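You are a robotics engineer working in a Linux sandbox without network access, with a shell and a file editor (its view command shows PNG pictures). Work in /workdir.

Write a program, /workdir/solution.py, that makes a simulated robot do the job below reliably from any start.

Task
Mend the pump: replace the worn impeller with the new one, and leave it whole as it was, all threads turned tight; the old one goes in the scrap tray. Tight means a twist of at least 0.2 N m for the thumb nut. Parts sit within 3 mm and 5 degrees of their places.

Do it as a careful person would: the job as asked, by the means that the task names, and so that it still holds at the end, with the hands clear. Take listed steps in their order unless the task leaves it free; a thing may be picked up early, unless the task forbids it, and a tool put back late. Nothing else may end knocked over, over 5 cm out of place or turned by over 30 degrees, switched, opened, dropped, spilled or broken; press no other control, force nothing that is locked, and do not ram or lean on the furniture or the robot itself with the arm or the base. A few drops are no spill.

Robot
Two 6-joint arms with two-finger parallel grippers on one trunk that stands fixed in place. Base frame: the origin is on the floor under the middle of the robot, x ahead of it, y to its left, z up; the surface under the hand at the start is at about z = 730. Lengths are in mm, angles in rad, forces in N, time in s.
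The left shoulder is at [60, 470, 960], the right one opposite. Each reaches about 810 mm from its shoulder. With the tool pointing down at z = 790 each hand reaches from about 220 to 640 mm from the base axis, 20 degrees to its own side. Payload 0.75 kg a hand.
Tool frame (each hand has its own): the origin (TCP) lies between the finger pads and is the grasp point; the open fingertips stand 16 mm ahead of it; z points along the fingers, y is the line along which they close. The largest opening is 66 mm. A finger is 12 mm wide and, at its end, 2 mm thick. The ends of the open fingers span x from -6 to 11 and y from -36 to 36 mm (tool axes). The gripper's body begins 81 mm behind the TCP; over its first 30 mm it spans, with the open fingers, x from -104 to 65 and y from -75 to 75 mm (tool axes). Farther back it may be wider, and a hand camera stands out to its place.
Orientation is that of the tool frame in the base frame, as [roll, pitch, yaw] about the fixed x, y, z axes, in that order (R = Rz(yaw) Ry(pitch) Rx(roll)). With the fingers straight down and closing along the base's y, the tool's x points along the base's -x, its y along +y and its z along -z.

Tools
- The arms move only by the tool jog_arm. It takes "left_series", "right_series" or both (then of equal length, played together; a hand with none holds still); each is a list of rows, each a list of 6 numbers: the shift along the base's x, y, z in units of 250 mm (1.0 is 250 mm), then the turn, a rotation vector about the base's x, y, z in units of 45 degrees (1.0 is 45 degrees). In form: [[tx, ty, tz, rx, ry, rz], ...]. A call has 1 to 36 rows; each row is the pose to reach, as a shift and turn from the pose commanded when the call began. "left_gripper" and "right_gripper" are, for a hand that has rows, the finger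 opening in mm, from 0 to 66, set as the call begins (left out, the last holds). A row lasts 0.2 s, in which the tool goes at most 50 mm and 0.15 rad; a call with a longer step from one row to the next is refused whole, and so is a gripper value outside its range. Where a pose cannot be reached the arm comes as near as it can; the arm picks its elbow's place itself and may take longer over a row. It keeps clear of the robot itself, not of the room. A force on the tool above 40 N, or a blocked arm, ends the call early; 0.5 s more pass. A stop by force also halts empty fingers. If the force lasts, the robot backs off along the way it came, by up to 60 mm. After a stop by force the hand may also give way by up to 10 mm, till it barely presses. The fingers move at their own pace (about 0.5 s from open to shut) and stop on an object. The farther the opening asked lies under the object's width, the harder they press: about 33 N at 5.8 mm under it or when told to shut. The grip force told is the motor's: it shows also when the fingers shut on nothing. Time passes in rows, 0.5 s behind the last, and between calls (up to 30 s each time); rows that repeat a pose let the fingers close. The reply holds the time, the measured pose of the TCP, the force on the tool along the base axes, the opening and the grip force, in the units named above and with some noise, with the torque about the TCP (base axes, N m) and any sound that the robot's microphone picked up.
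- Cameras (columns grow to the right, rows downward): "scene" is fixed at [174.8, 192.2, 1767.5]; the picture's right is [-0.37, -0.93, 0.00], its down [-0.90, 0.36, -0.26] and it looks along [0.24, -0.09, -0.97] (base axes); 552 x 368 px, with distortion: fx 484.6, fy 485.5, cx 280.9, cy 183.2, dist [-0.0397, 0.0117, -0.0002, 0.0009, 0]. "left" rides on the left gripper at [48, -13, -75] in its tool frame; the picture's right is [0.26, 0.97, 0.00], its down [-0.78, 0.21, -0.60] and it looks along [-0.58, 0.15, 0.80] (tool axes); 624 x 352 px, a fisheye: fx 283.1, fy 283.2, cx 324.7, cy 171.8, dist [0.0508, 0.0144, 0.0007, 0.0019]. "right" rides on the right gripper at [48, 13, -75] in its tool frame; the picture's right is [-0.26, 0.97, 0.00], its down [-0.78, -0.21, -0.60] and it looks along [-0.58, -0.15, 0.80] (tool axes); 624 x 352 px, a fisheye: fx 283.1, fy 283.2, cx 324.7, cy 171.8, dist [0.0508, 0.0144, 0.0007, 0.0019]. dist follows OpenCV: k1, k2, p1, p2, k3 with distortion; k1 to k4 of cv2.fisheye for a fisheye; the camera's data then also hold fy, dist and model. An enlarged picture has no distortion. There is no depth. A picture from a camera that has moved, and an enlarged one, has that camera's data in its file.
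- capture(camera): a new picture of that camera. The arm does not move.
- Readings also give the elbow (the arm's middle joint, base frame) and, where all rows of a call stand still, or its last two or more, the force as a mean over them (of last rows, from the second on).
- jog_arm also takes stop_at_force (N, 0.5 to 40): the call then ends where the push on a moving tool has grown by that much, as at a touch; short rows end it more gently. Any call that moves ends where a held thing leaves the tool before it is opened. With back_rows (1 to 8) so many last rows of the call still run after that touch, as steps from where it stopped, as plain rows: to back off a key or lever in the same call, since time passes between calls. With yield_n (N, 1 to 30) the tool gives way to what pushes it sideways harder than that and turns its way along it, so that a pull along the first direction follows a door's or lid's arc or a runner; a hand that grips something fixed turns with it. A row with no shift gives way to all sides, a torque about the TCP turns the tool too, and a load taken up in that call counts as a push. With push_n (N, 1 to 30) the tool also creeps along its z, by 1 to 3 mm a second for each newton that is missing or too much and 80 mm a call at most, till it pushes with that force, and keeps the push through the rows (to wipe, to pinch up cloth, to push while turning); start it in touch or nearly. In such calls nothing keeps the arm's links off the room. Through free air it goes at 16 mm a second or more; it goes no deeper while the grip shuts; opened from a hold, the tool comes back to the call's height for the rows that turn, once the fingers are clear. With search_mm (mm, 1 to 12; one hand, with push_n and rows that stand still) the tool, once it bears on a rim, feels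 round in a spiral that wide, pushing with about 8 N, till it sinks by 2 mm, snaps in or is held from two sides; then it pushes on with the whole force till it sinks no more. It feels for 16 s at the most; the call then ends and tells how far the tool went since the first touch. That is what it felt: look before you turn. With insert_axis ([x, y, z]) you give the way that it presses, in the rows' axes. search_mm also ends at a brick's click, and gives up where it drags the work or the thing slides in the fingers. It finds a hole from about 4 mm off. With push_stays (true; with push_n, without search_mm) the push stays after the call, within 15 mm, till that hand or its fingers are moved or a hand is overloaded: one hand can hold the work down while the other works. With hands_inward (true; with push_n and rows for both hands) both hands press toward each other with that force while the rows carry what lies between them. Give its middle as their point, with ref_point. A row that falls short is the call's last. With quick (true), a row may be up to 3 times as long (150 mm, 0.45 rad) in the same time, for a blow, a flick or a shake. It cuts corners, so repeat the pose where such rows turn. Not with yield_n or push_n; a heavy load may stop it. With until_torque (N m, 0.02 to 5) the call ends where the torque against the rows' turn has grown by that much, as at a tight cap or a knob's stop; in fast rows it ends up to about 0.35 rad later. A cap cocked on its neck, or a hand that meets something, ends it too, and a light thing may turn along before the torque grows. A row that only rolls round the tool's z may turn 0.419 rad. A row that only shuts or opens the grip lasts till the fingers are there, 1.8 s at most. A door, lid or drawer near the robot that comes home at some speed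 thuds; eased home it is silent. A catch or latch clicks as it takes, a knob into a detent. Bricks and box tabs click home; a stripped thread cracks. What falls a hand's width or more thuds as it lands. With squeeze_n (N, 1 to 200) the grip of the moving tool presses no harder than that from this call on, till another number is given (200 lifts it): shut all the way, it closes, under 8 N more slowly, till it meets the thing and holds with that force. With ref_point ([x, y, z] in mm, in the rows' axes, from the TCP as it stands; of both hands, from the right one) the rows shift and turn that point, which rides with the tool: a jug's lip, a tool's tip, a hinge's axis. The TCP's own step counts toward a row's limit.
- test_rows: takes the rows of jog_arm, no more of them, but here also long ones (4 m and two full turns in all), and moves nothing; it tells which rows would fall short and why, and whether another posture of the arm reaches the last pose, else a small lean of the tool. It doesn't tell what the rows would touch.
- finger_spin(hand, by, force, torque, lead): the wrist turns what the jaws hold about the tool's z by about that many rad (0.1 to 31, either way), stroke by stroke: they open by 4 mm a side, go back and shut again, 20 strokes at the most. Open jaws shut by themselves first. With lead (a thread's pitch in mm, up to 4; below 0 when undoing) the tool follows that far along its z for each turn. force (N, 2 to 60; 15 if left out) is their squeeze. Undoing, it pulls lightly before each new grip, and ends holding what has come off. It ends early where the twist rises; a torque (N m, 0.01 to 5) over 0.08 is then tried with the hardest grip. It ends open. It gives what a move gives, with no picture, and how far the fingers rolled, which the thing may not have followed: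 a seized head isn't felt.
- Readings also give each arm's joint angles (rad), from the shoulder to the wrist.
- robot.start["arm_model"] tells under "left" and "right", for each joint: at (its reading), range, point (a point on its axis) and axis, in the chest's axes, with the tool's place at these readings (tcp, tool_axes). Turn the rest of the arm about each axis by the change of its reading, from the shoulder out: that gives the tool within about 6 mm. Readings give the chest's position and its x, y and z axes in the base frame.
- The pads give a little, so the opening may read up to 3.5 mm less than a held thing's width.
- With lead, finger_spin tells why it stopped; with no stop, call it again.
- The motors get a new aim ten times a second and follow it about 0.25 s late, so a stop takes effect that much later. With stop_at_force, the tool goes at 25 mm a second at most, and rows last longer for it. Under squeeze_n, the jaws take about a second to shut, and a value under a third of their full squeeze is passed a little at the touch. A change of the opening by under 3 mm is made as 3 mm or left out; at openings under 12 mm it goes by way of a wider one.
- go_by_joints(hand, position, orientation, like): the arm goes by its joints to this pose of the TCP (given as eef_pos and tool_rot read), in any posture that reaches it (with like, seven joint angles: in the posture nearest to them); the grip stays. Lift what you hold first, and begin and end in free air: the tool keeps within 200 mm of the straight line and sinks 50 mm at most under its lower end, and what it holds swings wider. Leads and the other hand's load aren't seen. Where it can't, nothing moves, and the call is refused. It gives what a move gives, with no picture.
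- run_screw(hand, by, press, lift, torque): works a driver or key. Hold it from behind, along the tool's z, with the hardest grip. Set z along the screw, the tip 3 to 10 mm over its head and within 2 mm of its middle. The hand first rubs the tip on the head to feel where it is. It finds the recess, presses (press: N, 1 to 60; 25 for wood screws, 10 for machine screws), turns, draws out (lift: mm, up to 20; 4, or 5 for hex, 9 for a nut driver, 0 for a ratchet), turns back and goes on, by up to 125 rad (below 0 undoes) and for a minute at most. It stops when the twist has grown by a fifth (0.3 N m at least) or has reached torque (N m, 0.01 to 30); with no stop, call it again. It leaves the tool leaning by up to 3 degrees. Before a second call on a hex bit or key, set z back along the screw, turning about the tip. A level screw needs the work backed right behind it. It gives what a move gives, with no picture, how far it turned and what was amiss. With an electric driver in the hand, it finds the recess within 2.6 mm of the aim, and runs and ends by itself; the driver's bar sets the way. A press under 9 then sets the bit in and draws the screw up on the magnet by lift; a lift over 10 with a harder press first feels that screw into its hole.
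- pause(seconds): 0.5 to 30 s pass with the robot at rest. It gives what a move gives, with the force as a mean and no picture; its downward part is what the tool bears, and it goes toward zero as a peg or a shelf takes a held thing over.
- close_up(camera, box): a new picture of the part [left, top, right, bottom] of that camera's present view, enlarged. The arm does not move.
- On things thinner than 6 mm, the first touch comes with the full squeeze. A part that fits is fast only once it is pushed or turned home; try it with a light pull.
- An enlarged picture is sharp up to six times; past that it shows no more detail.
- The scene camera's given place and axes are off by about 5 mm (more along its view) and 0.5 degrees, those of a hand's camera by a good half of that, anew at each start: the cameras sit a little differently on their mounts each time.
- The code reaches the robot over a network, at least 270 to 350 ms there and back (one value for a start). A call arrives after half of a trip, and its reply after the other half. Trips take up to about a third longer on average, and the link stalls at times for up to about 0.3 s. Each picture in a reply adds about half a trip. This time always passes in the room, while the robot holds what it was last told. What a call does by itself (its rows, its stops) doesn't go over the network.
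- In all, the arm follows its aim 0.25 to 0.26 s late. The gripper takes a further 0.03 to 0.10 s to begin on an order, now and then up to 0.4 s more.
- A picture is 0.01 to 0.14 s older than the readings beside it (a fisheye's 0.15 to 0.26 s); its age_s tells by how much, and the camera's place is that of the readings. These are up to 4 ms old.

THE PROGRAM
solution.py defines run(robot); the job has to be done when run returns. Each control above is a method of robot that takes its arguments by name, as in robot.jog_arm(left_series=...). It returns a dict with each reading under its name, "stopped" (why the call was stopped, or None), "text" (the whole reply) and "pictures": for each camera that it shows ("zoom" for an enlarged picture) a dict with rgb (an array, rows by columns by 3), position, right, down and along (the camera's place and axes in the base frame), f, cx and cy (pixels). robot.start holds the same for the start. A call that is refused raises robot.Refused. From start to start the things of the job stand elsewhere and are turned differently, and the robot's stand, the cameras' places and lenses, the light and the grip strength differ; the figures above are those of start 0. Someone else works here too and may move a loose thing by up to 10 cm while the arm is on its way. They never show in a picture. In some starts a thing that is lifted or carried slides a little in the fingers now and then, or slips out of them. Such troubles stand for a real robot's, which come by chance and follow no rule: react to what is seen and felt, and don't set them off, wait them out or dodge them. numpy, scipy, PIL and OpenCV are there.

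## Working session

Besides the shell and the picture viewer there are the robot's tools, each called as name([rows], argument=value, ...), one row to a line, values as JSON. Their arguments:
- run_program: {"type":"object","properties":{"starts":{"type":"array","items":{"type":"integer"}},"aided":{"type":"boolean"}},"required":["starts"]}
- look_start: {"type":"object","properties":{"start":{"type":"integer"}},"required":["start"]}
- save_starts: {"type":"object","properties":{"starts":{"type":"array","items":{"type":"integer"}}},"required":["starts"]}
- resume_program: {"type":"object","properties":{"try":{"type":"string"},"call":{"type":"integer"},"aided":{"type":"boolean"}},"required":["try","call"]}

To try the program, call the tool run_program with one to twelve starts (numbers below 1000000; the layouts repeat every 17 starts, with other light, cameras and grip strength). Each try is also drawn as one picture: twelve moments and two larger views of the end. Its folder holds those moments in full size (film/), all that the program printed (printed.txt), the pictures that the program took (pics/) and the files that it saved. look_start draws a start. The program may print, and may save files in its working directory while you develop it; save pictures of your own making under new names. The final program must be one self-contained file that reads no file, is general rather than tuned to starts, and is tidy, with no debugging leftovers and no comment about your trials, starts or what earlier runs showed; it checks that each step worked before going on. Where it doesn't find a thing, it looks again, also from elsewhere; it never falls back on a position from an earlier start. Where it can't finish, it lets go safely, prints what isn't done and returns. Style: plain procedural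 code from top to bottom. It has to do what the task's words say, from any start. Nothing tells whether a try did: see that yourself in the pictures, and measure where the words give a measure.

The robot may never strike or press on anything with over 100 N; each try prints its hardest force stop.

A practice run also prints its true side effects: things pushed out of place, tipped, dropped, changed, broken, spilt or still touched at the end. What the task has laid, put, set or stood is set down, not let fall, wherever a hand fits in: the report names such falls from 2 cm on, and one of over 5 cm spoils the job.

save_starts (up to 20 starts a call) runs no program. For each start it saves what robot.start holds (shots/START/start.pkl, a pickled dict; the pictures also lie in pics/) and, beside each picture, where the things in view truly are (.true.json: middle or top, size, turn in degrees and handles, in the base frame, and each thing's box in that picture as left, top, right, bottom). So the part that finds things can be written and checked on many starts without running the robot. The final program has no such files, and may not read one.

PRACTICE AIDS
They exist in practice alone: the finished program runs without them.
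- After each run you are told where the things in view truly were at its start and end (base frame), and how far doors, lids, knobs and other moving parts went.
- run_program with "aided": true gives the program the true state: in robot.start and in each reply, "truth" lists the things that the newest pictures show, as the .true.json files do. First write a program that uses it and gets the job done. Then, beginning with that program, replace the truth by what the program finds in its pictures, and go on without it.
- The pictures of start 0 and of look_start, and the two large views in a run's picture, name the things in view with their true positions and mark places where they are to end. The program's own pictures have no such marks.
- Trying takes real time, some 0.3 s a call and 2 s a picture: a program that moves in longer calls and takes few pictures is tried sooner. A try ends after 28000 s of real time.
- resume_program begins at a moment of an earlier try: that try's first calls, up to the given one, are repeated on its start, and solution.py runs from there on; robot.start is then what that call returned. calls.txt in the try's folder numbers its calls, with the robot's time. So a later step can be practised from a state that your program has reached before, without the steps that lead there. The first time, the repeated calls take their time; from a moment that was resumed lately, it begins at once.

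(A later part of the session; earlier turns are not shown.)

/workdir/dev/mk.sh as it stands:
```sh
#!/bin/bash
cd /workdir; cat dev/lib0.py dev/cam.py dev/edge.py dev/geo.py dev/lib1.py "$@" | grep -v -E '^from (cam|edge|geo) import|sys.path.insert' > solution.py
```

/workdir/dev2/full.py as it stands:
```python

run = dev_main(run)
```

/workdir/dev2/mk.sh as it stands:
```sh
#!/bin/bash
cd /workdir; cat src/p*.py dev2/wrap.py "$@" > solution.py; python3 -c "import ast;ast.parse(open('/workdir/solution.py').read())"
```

run_program(starts=[1003,1004,1005,1006,1007,1008,1009,1010,1011,1012,1013,1014])

```text
start 1003: the program ran to its end; ended at 1172 s after 530 calls; force stops 0; side effects: none; picture: runs/042_start1003/film.png
truly, at the start (base frame, mm): new impeller middle [466.0, 67.0, 753.0], turned -152.0 degrees; pump cover middle [429.0, 230.0, 852.0], turned -90.0 degrees; inlet strainer middle [429.0, 230.0, 863.0], turned -90.0 degrees; thumb nut middle [429.0, 296.0, 858.0], turned -90.0 degrees; thumb nut middle [429.0, 164.0, 858.0], turned -90.0 degrees; scrap tray top [339.0, -40.0, 746.0], turned -90.0 degrees; scrap tray middle [339.0, -40.0, 754.0], turned -90.0 degrees; coolant pump middle [436.0, 230.0, 802.0], turned -90.0 degrees; pump board middle [409.0, 230.0, 742.0], turned -90.0 degrees
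truly, at the end (base frame, mm): pump cover middle [430.0, 230.0, 852.0], turned -90.0 degrees; inlet strainer middle [431.0, 230.0, 863.0], turned -90.0 degrees; thumb nut middle [430.0, 296.0, 858.0], turned 46.0 degrees; worn impeller middle [339.0, -41.0, 757.0], turned -125.0 degrees; scrap tray top [339.0, -40.0, 746.0], turned -90.0 degrees; coolant pump middle [437.0, 230.0, 802.0], turned -90.0 degrees
The pump is mended.

start 1004: the program ran to its end; ended at 1319 s after 620 calls; force stops 0; side effects: none; picture: runs/042_start1004/film.png
truly, at the start (base frame, mm): new impeller middle [470.0, -142.0, 753.0], turned 120.0 degrees; pump cover middle [429.0, 130.0, 852.0], turned -90.0 degrees; inlet strainer middle [429.0, 130.0, 863.0], turned -90.0 degrees; thumb nut middle [429.0, 196.0, 858.0], turned -90.0 degrees; thumb nut middle [429.0, 64.0, 858.0], turned -90.0 degrees; scrap tray top [339.0, -140.0, 746.0], turned -90.0 degrees; scrap tray middle [339.0, -140.0, 754.0], turned -90.0 degrees; coolant pump middle [436.0, 130.0, 802.0], turned -90.0 degrees; pump board middle [409.0, 130.0, 742.0], turned -90.0 degrees
truly, at the end (base frame, mm): pump cover middle [430.0, 128.0, 852.0], turned -90.0 degrees; inlet strainer middle [430.0, 128.0, 863.0], turned -90.0 degrees; thumb nut middle [430.0, 195.0, 858.0], turned 46.0 degrees; thumb nut middle [429.0, 63.0, 858.0], turned -17.0 degrees; worn impeller middle [340.0, -139.0, 757.0], turned 140.0 degrees; scrap tray top [339.0, -140.0, 746.0], turned -90.0 degrees
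Trouble: the worn impeller slipped out of the fingers.
Trouble: the worn impeller is not where it was.
The pump is mended.

start 1005: the program ran to its end; ended at 1407 s after 616 calls; force stops 0; side effects: none; picture: runs/042_start1005/film.png
truly, at the start (base frame, mm): new impeller middle [617.0, -195.0, 753.0], turned 136.0 degrees; pump cover middle [529.0, 130.0, 852.0], turned -90.0 degrees; inlet strainer middle [529.0, 130.0, 863.0], turned -90.0 degrees; thumb nut middle [529.0, 196.0, 858.0], turned -90.0 degrees; thumb nut middle [529.0, 64.0, 858.0], turned -90.0 degrees; scrap tray top [439.0, -140.0, 746.0], turned -90.0 degrees; coolant pump middle [536.0, 130.0, 802.0], turned -90.0 degrees; scrap tray middle [439.0, -140.0, 754.0], turned -90.0 degrees; pump board middle [509.0, 130.0, 742.0], turned -90.0 degrees
truly, at the end (base frame, mm): pump cover middle [530.0, 128.0, 852.0], turned -90.0 degrees; inlet strainer middle [530.0, 128.0, 863.0], turned -90.0 degrees; thumb nut middle [529.0, 195.0, 858.0], turned 28.0 degrees; thumb nut middle [530.0, 63.0, 858.0], turned 37.0 degrees; worn impeller middle [441.0, -139.0, 757.0], turned -118.0 degrees; scrap tray top [439.0, -140.0, 746.0], turned -90.0 degrees
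The pump is mended.

start 1006: the program ran to its end; ended at 1195 s after 542 calls; force stops 0; side effects: none; picture: runs/042_start1006/film.png
truly, at the start (base frame, mm): new impeller middle [624.0, -146.0, 752.0], turned -8.0 degrees; pump cover middle [479.0, 130.0, 852.0], turned -90.0 degrees; inlet strainer middle [479.0, 130.0, 863.0], turned -90.0 degrees; thumb nut middle [479.0, 196.0, 858.0], turned -90.0 degrees; thumb nut middle [479.0, 64.0, 858.0], turned -90.0 degrees; scrap tray top [480.0, -37.0, 746.0], turned 93.0 degrees; scrap tray middle [480.0, -37.0, 754.0], turned 93.0 degrees; coolant pump middle [486.0, 130.0, 802.0], turned -90.0 degrees; pump board middle [459.0, 130.0, 742.0], turned -90.0 degrees
truly, at the end (base frame, mm): pump cover middle [479.0, 130.0, 852.0], turned -90.0 degrees; inlet strainer middle [479.0, 131.0, 863.0], turned -91.0 degrees; thumb nut middle [479.0, 309.0, 750.0], turned 84.0 degrees; thumb nut middle [489.0, 11.0, 760.0], turned 39.0 degrees; worn impeller middle [481.0, -37.0, 757.0], turned -144.0 degrees; scrap tray top [480.0, -37.0, 746.0], turned 93.0 degrees
Trouble: the right thumb nut slipped out of the fingers.
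Trouble: the right thumb nut is not on its seat.
Trouble: the right thumb nut is not on its seat.
Trouble: the right thumb nut is not where it was.
Trouble: the right thumb nut is not where it was.
Trouble: the right thumb nut is not where it was.
Trouble: something is in the way of the hand.
Trouble: the right thumb nut is not where it was.
Trouble: the right thumb nut is not where it was.
Not done: tighten the right thumb nut; tighten the left thumb nut.

start 1007: the program ran to its end; ended at 1261 s after 588 calls; force stops 0; side effects: none; picture: runs/042_start1007/film.png
truly, at the start (base frame, mm): new impeller middle [446.0, -21.0, 753.0], turned -179.0 degrees; pump cover middle [429.0, 130.0, 852.0], turned -90.0 degrees; inlet strainer middle [429.0, 130.0, 863.0], turned -90.0 degrees; thumb nut middle [429.0, 196.0, 858.0], turned -90.0 degrees; thumb nut middle [429.0, 64.0, 858.0], turned -90.0 degrees; scrap tray top [339.0, -140.0, 746.0], turned -90.0 degrees; scrap tray middle [339.0, -140.0, 754.0], turned -90.0 degrees; coolant pump middle [436.0, 130.0, 802.0], turned -90.0 degrees; pump board middle [409.0, 130.0, 742.0], turned -90.0 degrees
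truly, at the end (base frame, mm): pump cover middle [430.0, 129.0, 852.0], turned -90.0 degrees; inlet strainer middle [431.0, 129.0, 863.0], turned -90.0 degrees; thumb nut middle [430.0, 196.0, 858.0], turned -4.0 degrees; thumb nut middle [430.0, 64.0, 858.0], turned -61.0 degrees; worn impeller middle [340.0, -139.0, 757.0], turned -111.0 degrees; scrap tray top [339.0, -140.0, 746.0], turned -90.0 degrees
Trouble: the worn impeller slipped out of the fingers.
Trouble: the right thumb nut slipped out of the fingers.
The pump is mended.

start 1008: the program ran to its end; ended at 1215 s after 550 calls; force stops 0; side effects: none; picture: runs/042_start1008/film.png
truly, at the start (base frame, mm): new impeller middle [538.0, -184.0, 753.0], turned 43.0 degrees; pump cover middle [429.0, 130.0, 852.0], turned -90.0 degrees; inlet strainer middle [429.0, 130.0, 863.0], turned -90.0 degrees; thumb nut middle [429.0, 196.0, 858.0], turned -90.0 degrees; thumb nut middle [429.0, 64.0, 858.0], turned -90.0 degrees; scrap tray top [339.0, -140.0, 746.0], turned -90.0 degrees; coolant pump middle [436.0, 130.0, 802.0], turned -90.0 degrees; pump board middle [409.0, 130.0, 742.0], turned -90.0 degrees; scrap tray middle [339.0, -140.0, 754.0], turned -90.0 degrees; leaflet middle [713.0, 110.0, 863.0], turned -86.0 degrees
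truly, at the end (base frame, mm): pump cover middle [430.0, 130.0, 852.0], turned -90.0 degrees; inlet strainer middle [431.0, 129.0, 863.0], turned -90.0 degrees; thumb nut middle [430.0, 196.0, 858.0], turned 58.0 degrees; thumb nut middle [430.0, 64.0, 858.0], turned 0.0 degrees; worn impeller middle [341.0, -139.0, 757.0], turned -155.0 degrees; scrap tray top [339.0, -140.0, 746.0], turned -90.0 degrees
The pump is mended.

start 1009: the program ran to its end; ended at 1311 s after 582 calls; force stops 0; side effects: none; picture: runs/042_start1009/film.png
truly, at the start (base frame, mm): new impeller middle [474.0, -146.0, 753.0], turned 95.0 degrees; pump cover middle [429.0, 130.0, 852.0], turned -90.0 degrees; inlet strainer middle [429.0, 130.0, 863.0], turned -90.0 degrees; thumb nut middle [429.0, 196.0, 858.0], turned -90.0 degrees; thumb nut middle [429.0, 64.0, 858.0], turned -90.0 degrees; scrap tray top [339.0, -140.0, 746.0], turned -90.0 degrees; coolant pump middle [436.0, 130.0, 802.0], turned -90.0 degrees; pump board middle [409.0, 130.0, 742.0], turned -90.0 degrees; scrap tray middle [339.0, -140.0, 754.0], turned -90.0 degrees; leaflet middle [707.0, 215.0, 863.0], turned -87.0 degrees
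truly, at the end (base frame, mm): pump cover middle [429.0, 130.0, 852.0], turned -90.0 degrees; inlet strainer middle [429.0, 131.0, 863.0], turned -90.0 degrees; thumb nut middle [430.0, 196.0, 858.0], turned -4.0 degrees; thumb nut middle [429.0, 64.0, 858.0], turned 0.0 degrees; worn impeller middle [340.0, -140.0, 757.0], turned -123.0 degrees; scrap tray top [339.0, -140.0, 746.0], turned -90.0 degrees
Trouble: the cover did not go on.
The pump is mended.

start 1010: the program ran to its end; ended at 471 s after 242 calls; force stops 0; side effects: none; picture: runs/042_start1010/film.png
truly, at the start (base frame, mm): new impeller middle [442.0, -59.0, 753.0], turned -92.0 degrees; pump cover middle [479.0, 80.0, 852.0], turned -90.0 degrees; inlet strainer middle [479.0, 80.0, 863.0], turned -90.0 degrees; thumb nut middle [479.0, 146.0, 858.0], turned -90.0 degrees; thumb nut middle [479.0, 14.0, 858.0], turned -90.0 degrees; scrap tray top [389.0, -190.0, 746.0], turned -90.0 degrees; scrap tray middle [389.0, -190.0, 754.0], turned -90.0 degrees; coolant pump middle [486.0, 80.0, 802.0], turned -90.0 degrees; pump board middle [459.0, 80.0, 742.0], turned -90.0 degrees
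truly, at the end (base frame, mm): new impeller middle [465.0, -75.0, 753.0], turned -92.0 degrees; pump cover middle [500.0, 65.0, 852.0], turned -89.0 degrees; inlet strainer middle [501.0, 65.0, 863.0], turned -89.0 degrees; thumb nut middle [500.0, 131.0, 858.0], turned -88.0 degrees; thumb nut middle [501.0, -1.0, 861.0], turned 110.0 degrees; scrap tray top [413.0, -207.0, 746.0], turned -90.0 degrees
Trouble: the right thumb nut is not where it was.
Trouble: the right thumb nut slipped out of the fingers.
Trouble: the right thumb nut slipped out of the fingers.
Trouble: the right thumb nut slipped out of the fingers.
Trouble: the right thumb nut slipped out of the fingers.
Trouble: the right thumb nut slipped out of the fingers.
Trouble: the right thumb nut slipped out of the fingers.
Trouble: the right thumb nut slipped out of the fingers.
Trouble: the right thumb nut slipped out of the fingers.
Not done: take off the right thumb nut; take off the left thumb nut; take off the strainer; take off the cover; pull off the hub cap; lay the worn impeller in the scrap tray; fit the new impeller; press on the hub cap; fit the cover; fit the strainer; tighten the right thumb nut; tighten the left thumb nut.

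start 1011: the program ran to its end; ended at 1181 s after 557 calls; force stops 0; side effects: none; picture: runs/042_start1011/film.png
truly, at the start (base frame, mm): new impeller middle [505.0, -166.0, 753.0], turned -71.0 degrees; pump cover middle [429.0, 130.0, 852.0], turned -90.0 degrees; inlet strainer middle [429.0, 130.0, 863.0], turned -90.0 degrees; thumb nut middle [429.0, 196.0, 858.0], turned -90.0 degrees; thumb nut middle [429.0, 64.0, 858.0], turned -90.0 degrees; scrap tray top [339.0, -140.0, 746.0], turned -90.0 degrees; coolant pump middle [436.0, 130.0, 802.0], turned -90.0 degrees; pump board middle [409.0, 130.0, 742.0], turned -90.0 degrees; scrap tray middle [339.0, -140.0, 754.0], turned -90.0 degrees; leaflet middle [698.0, 161.0, 863.0], turned -94.0 degrees
truly, at the end (base frame, mm): pump cover middle [430.0, 131.0, 852.0], turned -90.0 degrees; inlet strainer middle [430.0, 132.0, 863.0], turned -90.0 degrees; thumb nut middle [430.0, 197.0, 858.0], turned -6.0 degrees; worn impeller middle [340.0, -139.0, 757.0], turned -105.0 degrees
The pump is mended.

start 1012: the program ran to its end; ended at 1285 s after 559 calls; force stops 0; side effects: none; picture: runs/042_start1012/film.png
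truly, at the start (base frame, mm): new impeller middle [478.0, -239.0, 753.0], turned -119.0 degrees; pump cover middle [379.0, 80.0, 852.0], turned -90.0 degrees; inlet strainer middle [379.0, 80.0, 863.0], turned -90.0 degrees; thumb nut middle [379.0, 146.0, 858.0], turned -90.0 degrees; thumb nut middle [379.0, 14.0, 858.0], turned -90.0 degrees; scrap tray top [457.0, -76.0, 746.0], turned -179.0 degrees; coolant pump middle [386.0, 80.0, 802.0], turned -90.0 degrees; pump board middle [359.0, 80.0, 742.0], turned -90.0 degrees; scrap tray middle [457.0, -76.0, 754.0], turned -179.0 degrees
truly, at the end (base frame, mm): pump cover middle [381.0, 78.0, 852.0], turned -90.0 degrees; inlet strainer middle [381.0, 78.0, 863.0], turned -90.0 degrees; thumb nut middle [380.0, 145.0, 858.0], turned 49.0 degrees; thumb nut middle [380.0, 13.0, 858.0], turned 102.0 degrees; worn impeller middle [458.0, -76.0, 757.0], turned -130.0 degrees; scrap tray top [457.0, -76.0, 746.0], turned -179.0 degrees
The pump is mended.

start 1013: the program ran to its end; ended at 1281 s after 572 calls; force stops 0; side effects: none; picture: runs/042_start1013/film.png
truly, at the start (base frame, mm): new impeller middle [553.0, -243.0, 753.0], turned 10.0 degrees; pump cover middle [479.0, 80.0, 852.0], turned -90.0 degrees; inlet strainer middle [479.0, 80.0, 863.0], turned -90.0 degrees; thumb nut middle [479.0, 146.0, 858.0], turned -90.0 degrees; thumb nut middle [479.0, 14.0, 858.0], turned -90.0 degrees; scrap tray top [389.0, -190.0, 746.0], turned -90.0 degrees; scrap tray middle [389.0, -190.0, 754.0], turned -90.0 degrees; coolant pump middle [486.0, 80.0, 802.0], turned -90.0 degrees; pump board middle [459.0, 80.0, 742.0], turned -90.0 degrees
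truly, at the end (base frame, mm): pump cover middle [480.0, 79.0, 852.0], turned -90.0 degrees; inlet strainer middle [479.0, 79.0, 863.0], turned -90.0 degrees; thumb nut middle [479.0, 146.0, 858.0], turned 45.0 degrees; thumb nut middle [480.0, 14.0, 858.0], turned 79.0 degrees; worn impeller middle [390.0, -190.0, 757.0], turned -165.0 degrees; scrap tray top [389.0, -190.0, 746.0], turned -90.0 degrees
The pump is mended.

start 1014: the program ran to its end; ended at 1148 s after 527 calls; force stops 0; side effects: none; picture: runs/042_start1014/film.png
truly, at the start (base frame, mm): new impeller middle [476.0, -158.0, 753.0], turned -29.0 degrees; pump cover middle [429.0, 130.0, 852.0], turned -90.0 degrees; inlet strainer middle [429.0, 130.0, 863.0], turned -90.0 degrees; thumb nut middle [429.0, 196.0, 858.0], turned -90.0 degrees; thumb nut middle [429.0, 64.0, 858.0], turned -90.0 degrees; scrap tray top [339.0, -140.0, 746.0], turned -90.0 degrees; coolant pump middle [436.0, 130.0, 802.0], turned -90.0 degrees; pump board middle [409.0, 130.0, 742.0], turned -90.0 degrees; scrap tray middle [339.0, -140.0, 754.0], turned -90.0 degrees; leaflet middle [711.0, 133.0, 863.0], turned -90.0 degrees
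truly, at the end (base frame, mm): pump cover middle [430.0, 129.0, 852.0], turned -90.0 degrees; inlet strainer middle [431.0, 129.0, 863.0], turned -90.0 degrees; thumb nut middle [430.0, 196.0, 858.0], turned -12.0 degrees; thumb nut middle [430.0, 64.0, 858.0], turned -17.0 degrees; worn impeller middle [341.0, -140.0, 757.0], turned -108.0 degrees; scrap tray top [339.0, -140.0, 746.0], turned -90.0 degrees
The pump is mended.
```

View /workdir/runs/042_start1010/film.png

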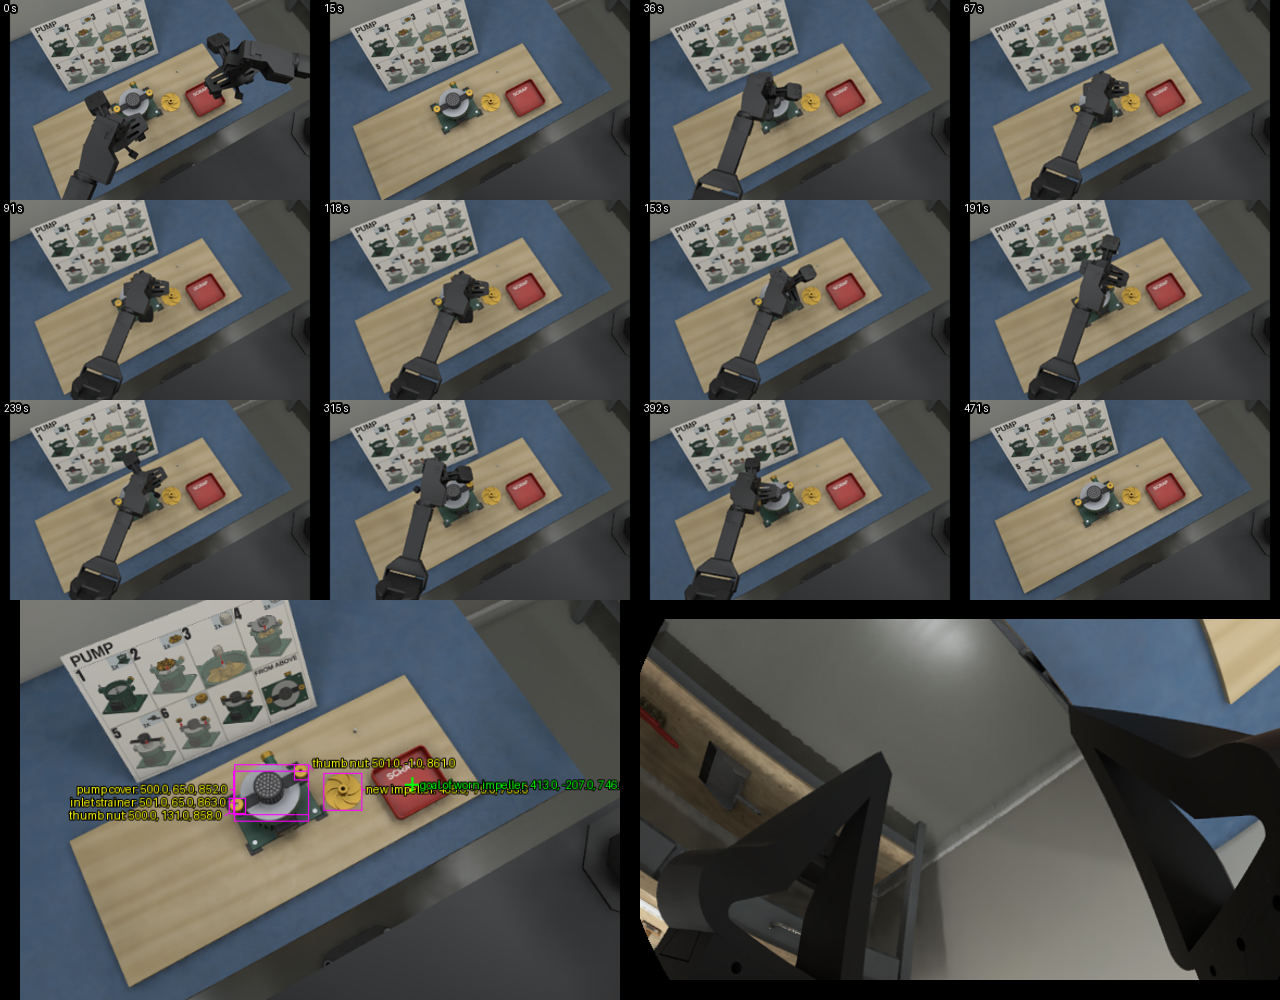

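```bash
cd /workdir; sed -n 18,75p runs/042_start1010/calls.txt | cut -c1-220; ls runs/042_start1010 runs/042_start1010/pics | head -70 | tr '\n' ' '
```

```text
18 42.4 s jog_arm
19 42.8 s capture
20 48.4 s jog_arm
21 50.0 s jog_arm
22 50.3 s capture
23 52.9 s jog_arm
24 55.0 s jog_arm
25 56.4 s jog_arm
26 57.9 s jog_arm
27 59.4 s jog_arm
28 60.9 s jog_arm
29 62.0 s go_by_joints
30 64.8 s jog_arm
31 66.6 s jog_arm
32 68.1 s jog_arm
33 69.7 s jog_arm
34 71.1 s jog_arm
35 72.7 s jog_arm
36 73.8 s go_by_joints
37 78.2 s jog_arm
38 82.8 s jog_arm
39 84.6 s jog_arm
40 86.1 s jog_arm
41 88.0 s jog_arm
42 89.5 s jog_arm
43 90.9 s jog_arm
44 92.0 s go_by_joints
45 96.4 s jog_arm
46 100.8 s jog_arm
47 102.7 s jog_arm
48 104.2 s jog_arm
49 105.6 s jog_arm
50 107.0 s jog_arm
51 108.4 s jog_arm
52 109.5 s go_by_joints
53 114.0 s jog_arm
54 118.4 s jog_arm
55 123.0 s jog_arm
56 127.5 s jog_arm
57 132.0 s jog_arm
58 136.6 s jog_arm
59 141.0 s jog_arm
60 144.6 s jog_arm
61 147.1 s jog_arm
62 149.5 s jog_arm
63 151.2 s jog_arm
64 152.6 s jog_arm
65 154.2 s jog_arm
66 155.6 s jog_arm
67 157.0 s jog_arm
68 158.1 s go_by_joints
69 160.7 s jog_arm
70 163.3 s jog_arm
71 165.8 s jog_arm
72 168.3 s jog_arm
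73 170.8 s jog_arm
74 172.9 s jog_arm
75 174.8 s jog_arm
runs/042_start1010: calls.txt film film.png pics printed.txt solution.py  runs/042_start1010/pics: 000_left.json 000_left.png 000_right.json 000_right.png 000_scene.json 000_scene.png 007_scene.json 007_scene.png 008_zoom.json 008_zoom.png 009_scene.json 009_scene.png 010_zoom.json 010_zoom.png 011_scene.json 011_scene.png 012_zoom.json 012_zoom.png 015_left.json 015_left.png 018_left.json 018_left.png 022_left.json 022_left.png 025_left.json 025_left.png 029_left.json 029_left.png 102_left.json 102_left.png 106_left.json 106_left.png 107_left.json 107_left.png 111_left.json 111_left.png 148_left.json 148_left.png 160_left.json 160_left.png 161_zoom.json 161_zoom.png 162_zoom.json 162_zoom.png 163_zoom.json 163_zoom.png 164_zoom.json 164_zoom.png 168_zoom.json 168_zoom.png 181_left.json 181_left.png 182_zoom.json 182_zoom.png 183_zoom.json 183_zoom.png 184_zoom.json 184_zoom.png 185_zoom.json 185_zoom.png 189_zoom.json 
```

```bash
cd /workdir && dev2/mk.sh dev2/full.py
```

```text
(no output)
```

run_program(starts=[1010,1006,1009], aided=true)

```text
start 1010: the program ran to its end; ended at 1487 s after 685 calls; force stops 0; side effects: none; picture: runs/043_start1010/film.png
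truly, at the start (base frame, mm): new impeller middle [442.0, -59.0, 753.0], turned -92.0 degrees; pump cover middle [479.0, 80.0, 852.0], turned -90.0 degrees; inlet strainer middle [479.0, 80.0, 863.0], turned -90.0 degrees; thumb nut middle [479.0, 146.0, 858.0], turned -90.0 degrees; thumb nut middle [479.0, 14.0, 858.0], turned -90.0 degrees; scrap tray top [389.0, -190.0, 746.0], turned -90.0 degrees; scrap tray middle [389.0, -190.0, 754.0], turned -90.0 degrees; coolant pump middle [486.0, 80.0, 802.0], turned -90.0 degrees; pump board middle [459.0, 80.0, 742.0], turned -90.0 degrees
truly, at the end (base frame, mm): pump cover middle [483.0, 79.0, 852.0], turned -90.0 degrees; inlet strainer middle [481.0, 80.0, 863.0], turned -90.0 degrees; thumb nut middle [482.0, 145.0, 858.0], turned -75.0 degrees; thumb nut middle [482.0, 13.0, 858.0], turned -149.0 degrees; worn impeller middle [394.0, -192.0, 757.0], turned -120.0 degrees; scrap tray top [393.0, -192.0, 746.0], turned -90.0 degrees
Trouble: the right thumb nut slipped out of the fingers.
Trouble: the left thumb nut slipped out of the fingers.
The pump is mended.

start 1006: the program ran to its end; ended at 1251 s after 545 calls; force stops 0; side effects: none; picture: runs/043_start1006/film.png
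truly, at the start (base frame, mm): new impeller middle [624.0, -146.0, 752.0], turned -8.0 degrees; pump cover middle [479.0, 130.0, 852.0], turned -90.0 degrees; inlet strainer middle [479.0, 130.0, 863.0], turned -90.0 degrees; thumb nut middle [479.0, 196.0, 858.0], turned -90.0 degrees; thumb nut middle [479.0, 64.0, 858.0], turned -90.0 degrees; scrap tray top [480.0, -37.0, 746.0], turned 93.0 degrees; scrap tray middle [480.0, -37.0, 754.0], turned 93.0 degrees; coolant pump middle [486.0, 130.0, 802.0], turned -90.0 degrees; pump board middle [459.0, 130.0, 742.0], turned -90.0 degrees
truly, at the end (base frame, mm): pump cover middle [479.0, 129.0, 852.0], turned -90.0 degrees; inlet strainer middle [479.0, 129.0, 863.0], turned -90.0 degrees; thumb nut middle [478.0, 196.0, 858.0], turned 47.0 degrees; thumb nut middle [479.0, 64.0, 858.0], turned 37.0 degrees; worn impeller middle [481.0, -37.0, 757.0], turned -144.0 degrees; scrap tray top [480.0, -37.0, 746.0], turned 93.0 degrees
The pump is mended.

start 1009: the program ran to its end; ended at 1241 s after 548 calls; force stops 0; side effects: none; picture: runs/043_start1009/film.png
truly, at the start (base frame, mm): new impeller middle [474.0, -146.0, 753.0], turned 95.0 degrees; pump cover middle [429.0, 130.0, 852.0], turned -90.0 degrees; inlet strainer middle [429.0, 130.0, 863.0], turned -90.0 degrees; thumb nut middle [429.0, 196.0, 858.0], turned -90.0 degrees; thumb nut middle [429.0, 64.0, 858.0], turned -90.0 degrees; scrap tray top [339.0, -140.0, 746.0], turned -90.0 degrees; coolant pump middle [436.0, 130.0, 802.0], turned -90.0 degrees; pump board middle [409.0, 130.0, 742.0], turned -90.0 degrees; scrap tray middle [339.0, -140.0, 754.0], turned -90.0 degrees; leaflet middle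 [707.0, 215.0, 863.0], turned -87.0 degrees
truly, at the end (base frame, mm): pump cover middle [429.0, 131.0, 852.0], turned -90.0 degrees; inlet strainer middle [430.0, 130.0, 863.0], turned -90.0 degrees; thumb nut middle [430.0, 196.0, 858.0], turned -14.0 degrees; thumb nut middle [430.0, 64.0, 858.0], turned 0.0 degrees; worn impeller middle [341.0, -138.0, 757.0], turned -123.0 degrees; scrap tray top [339.0, -140.0, 746.0], turned -90.0 degrees
The pump is mended.
```

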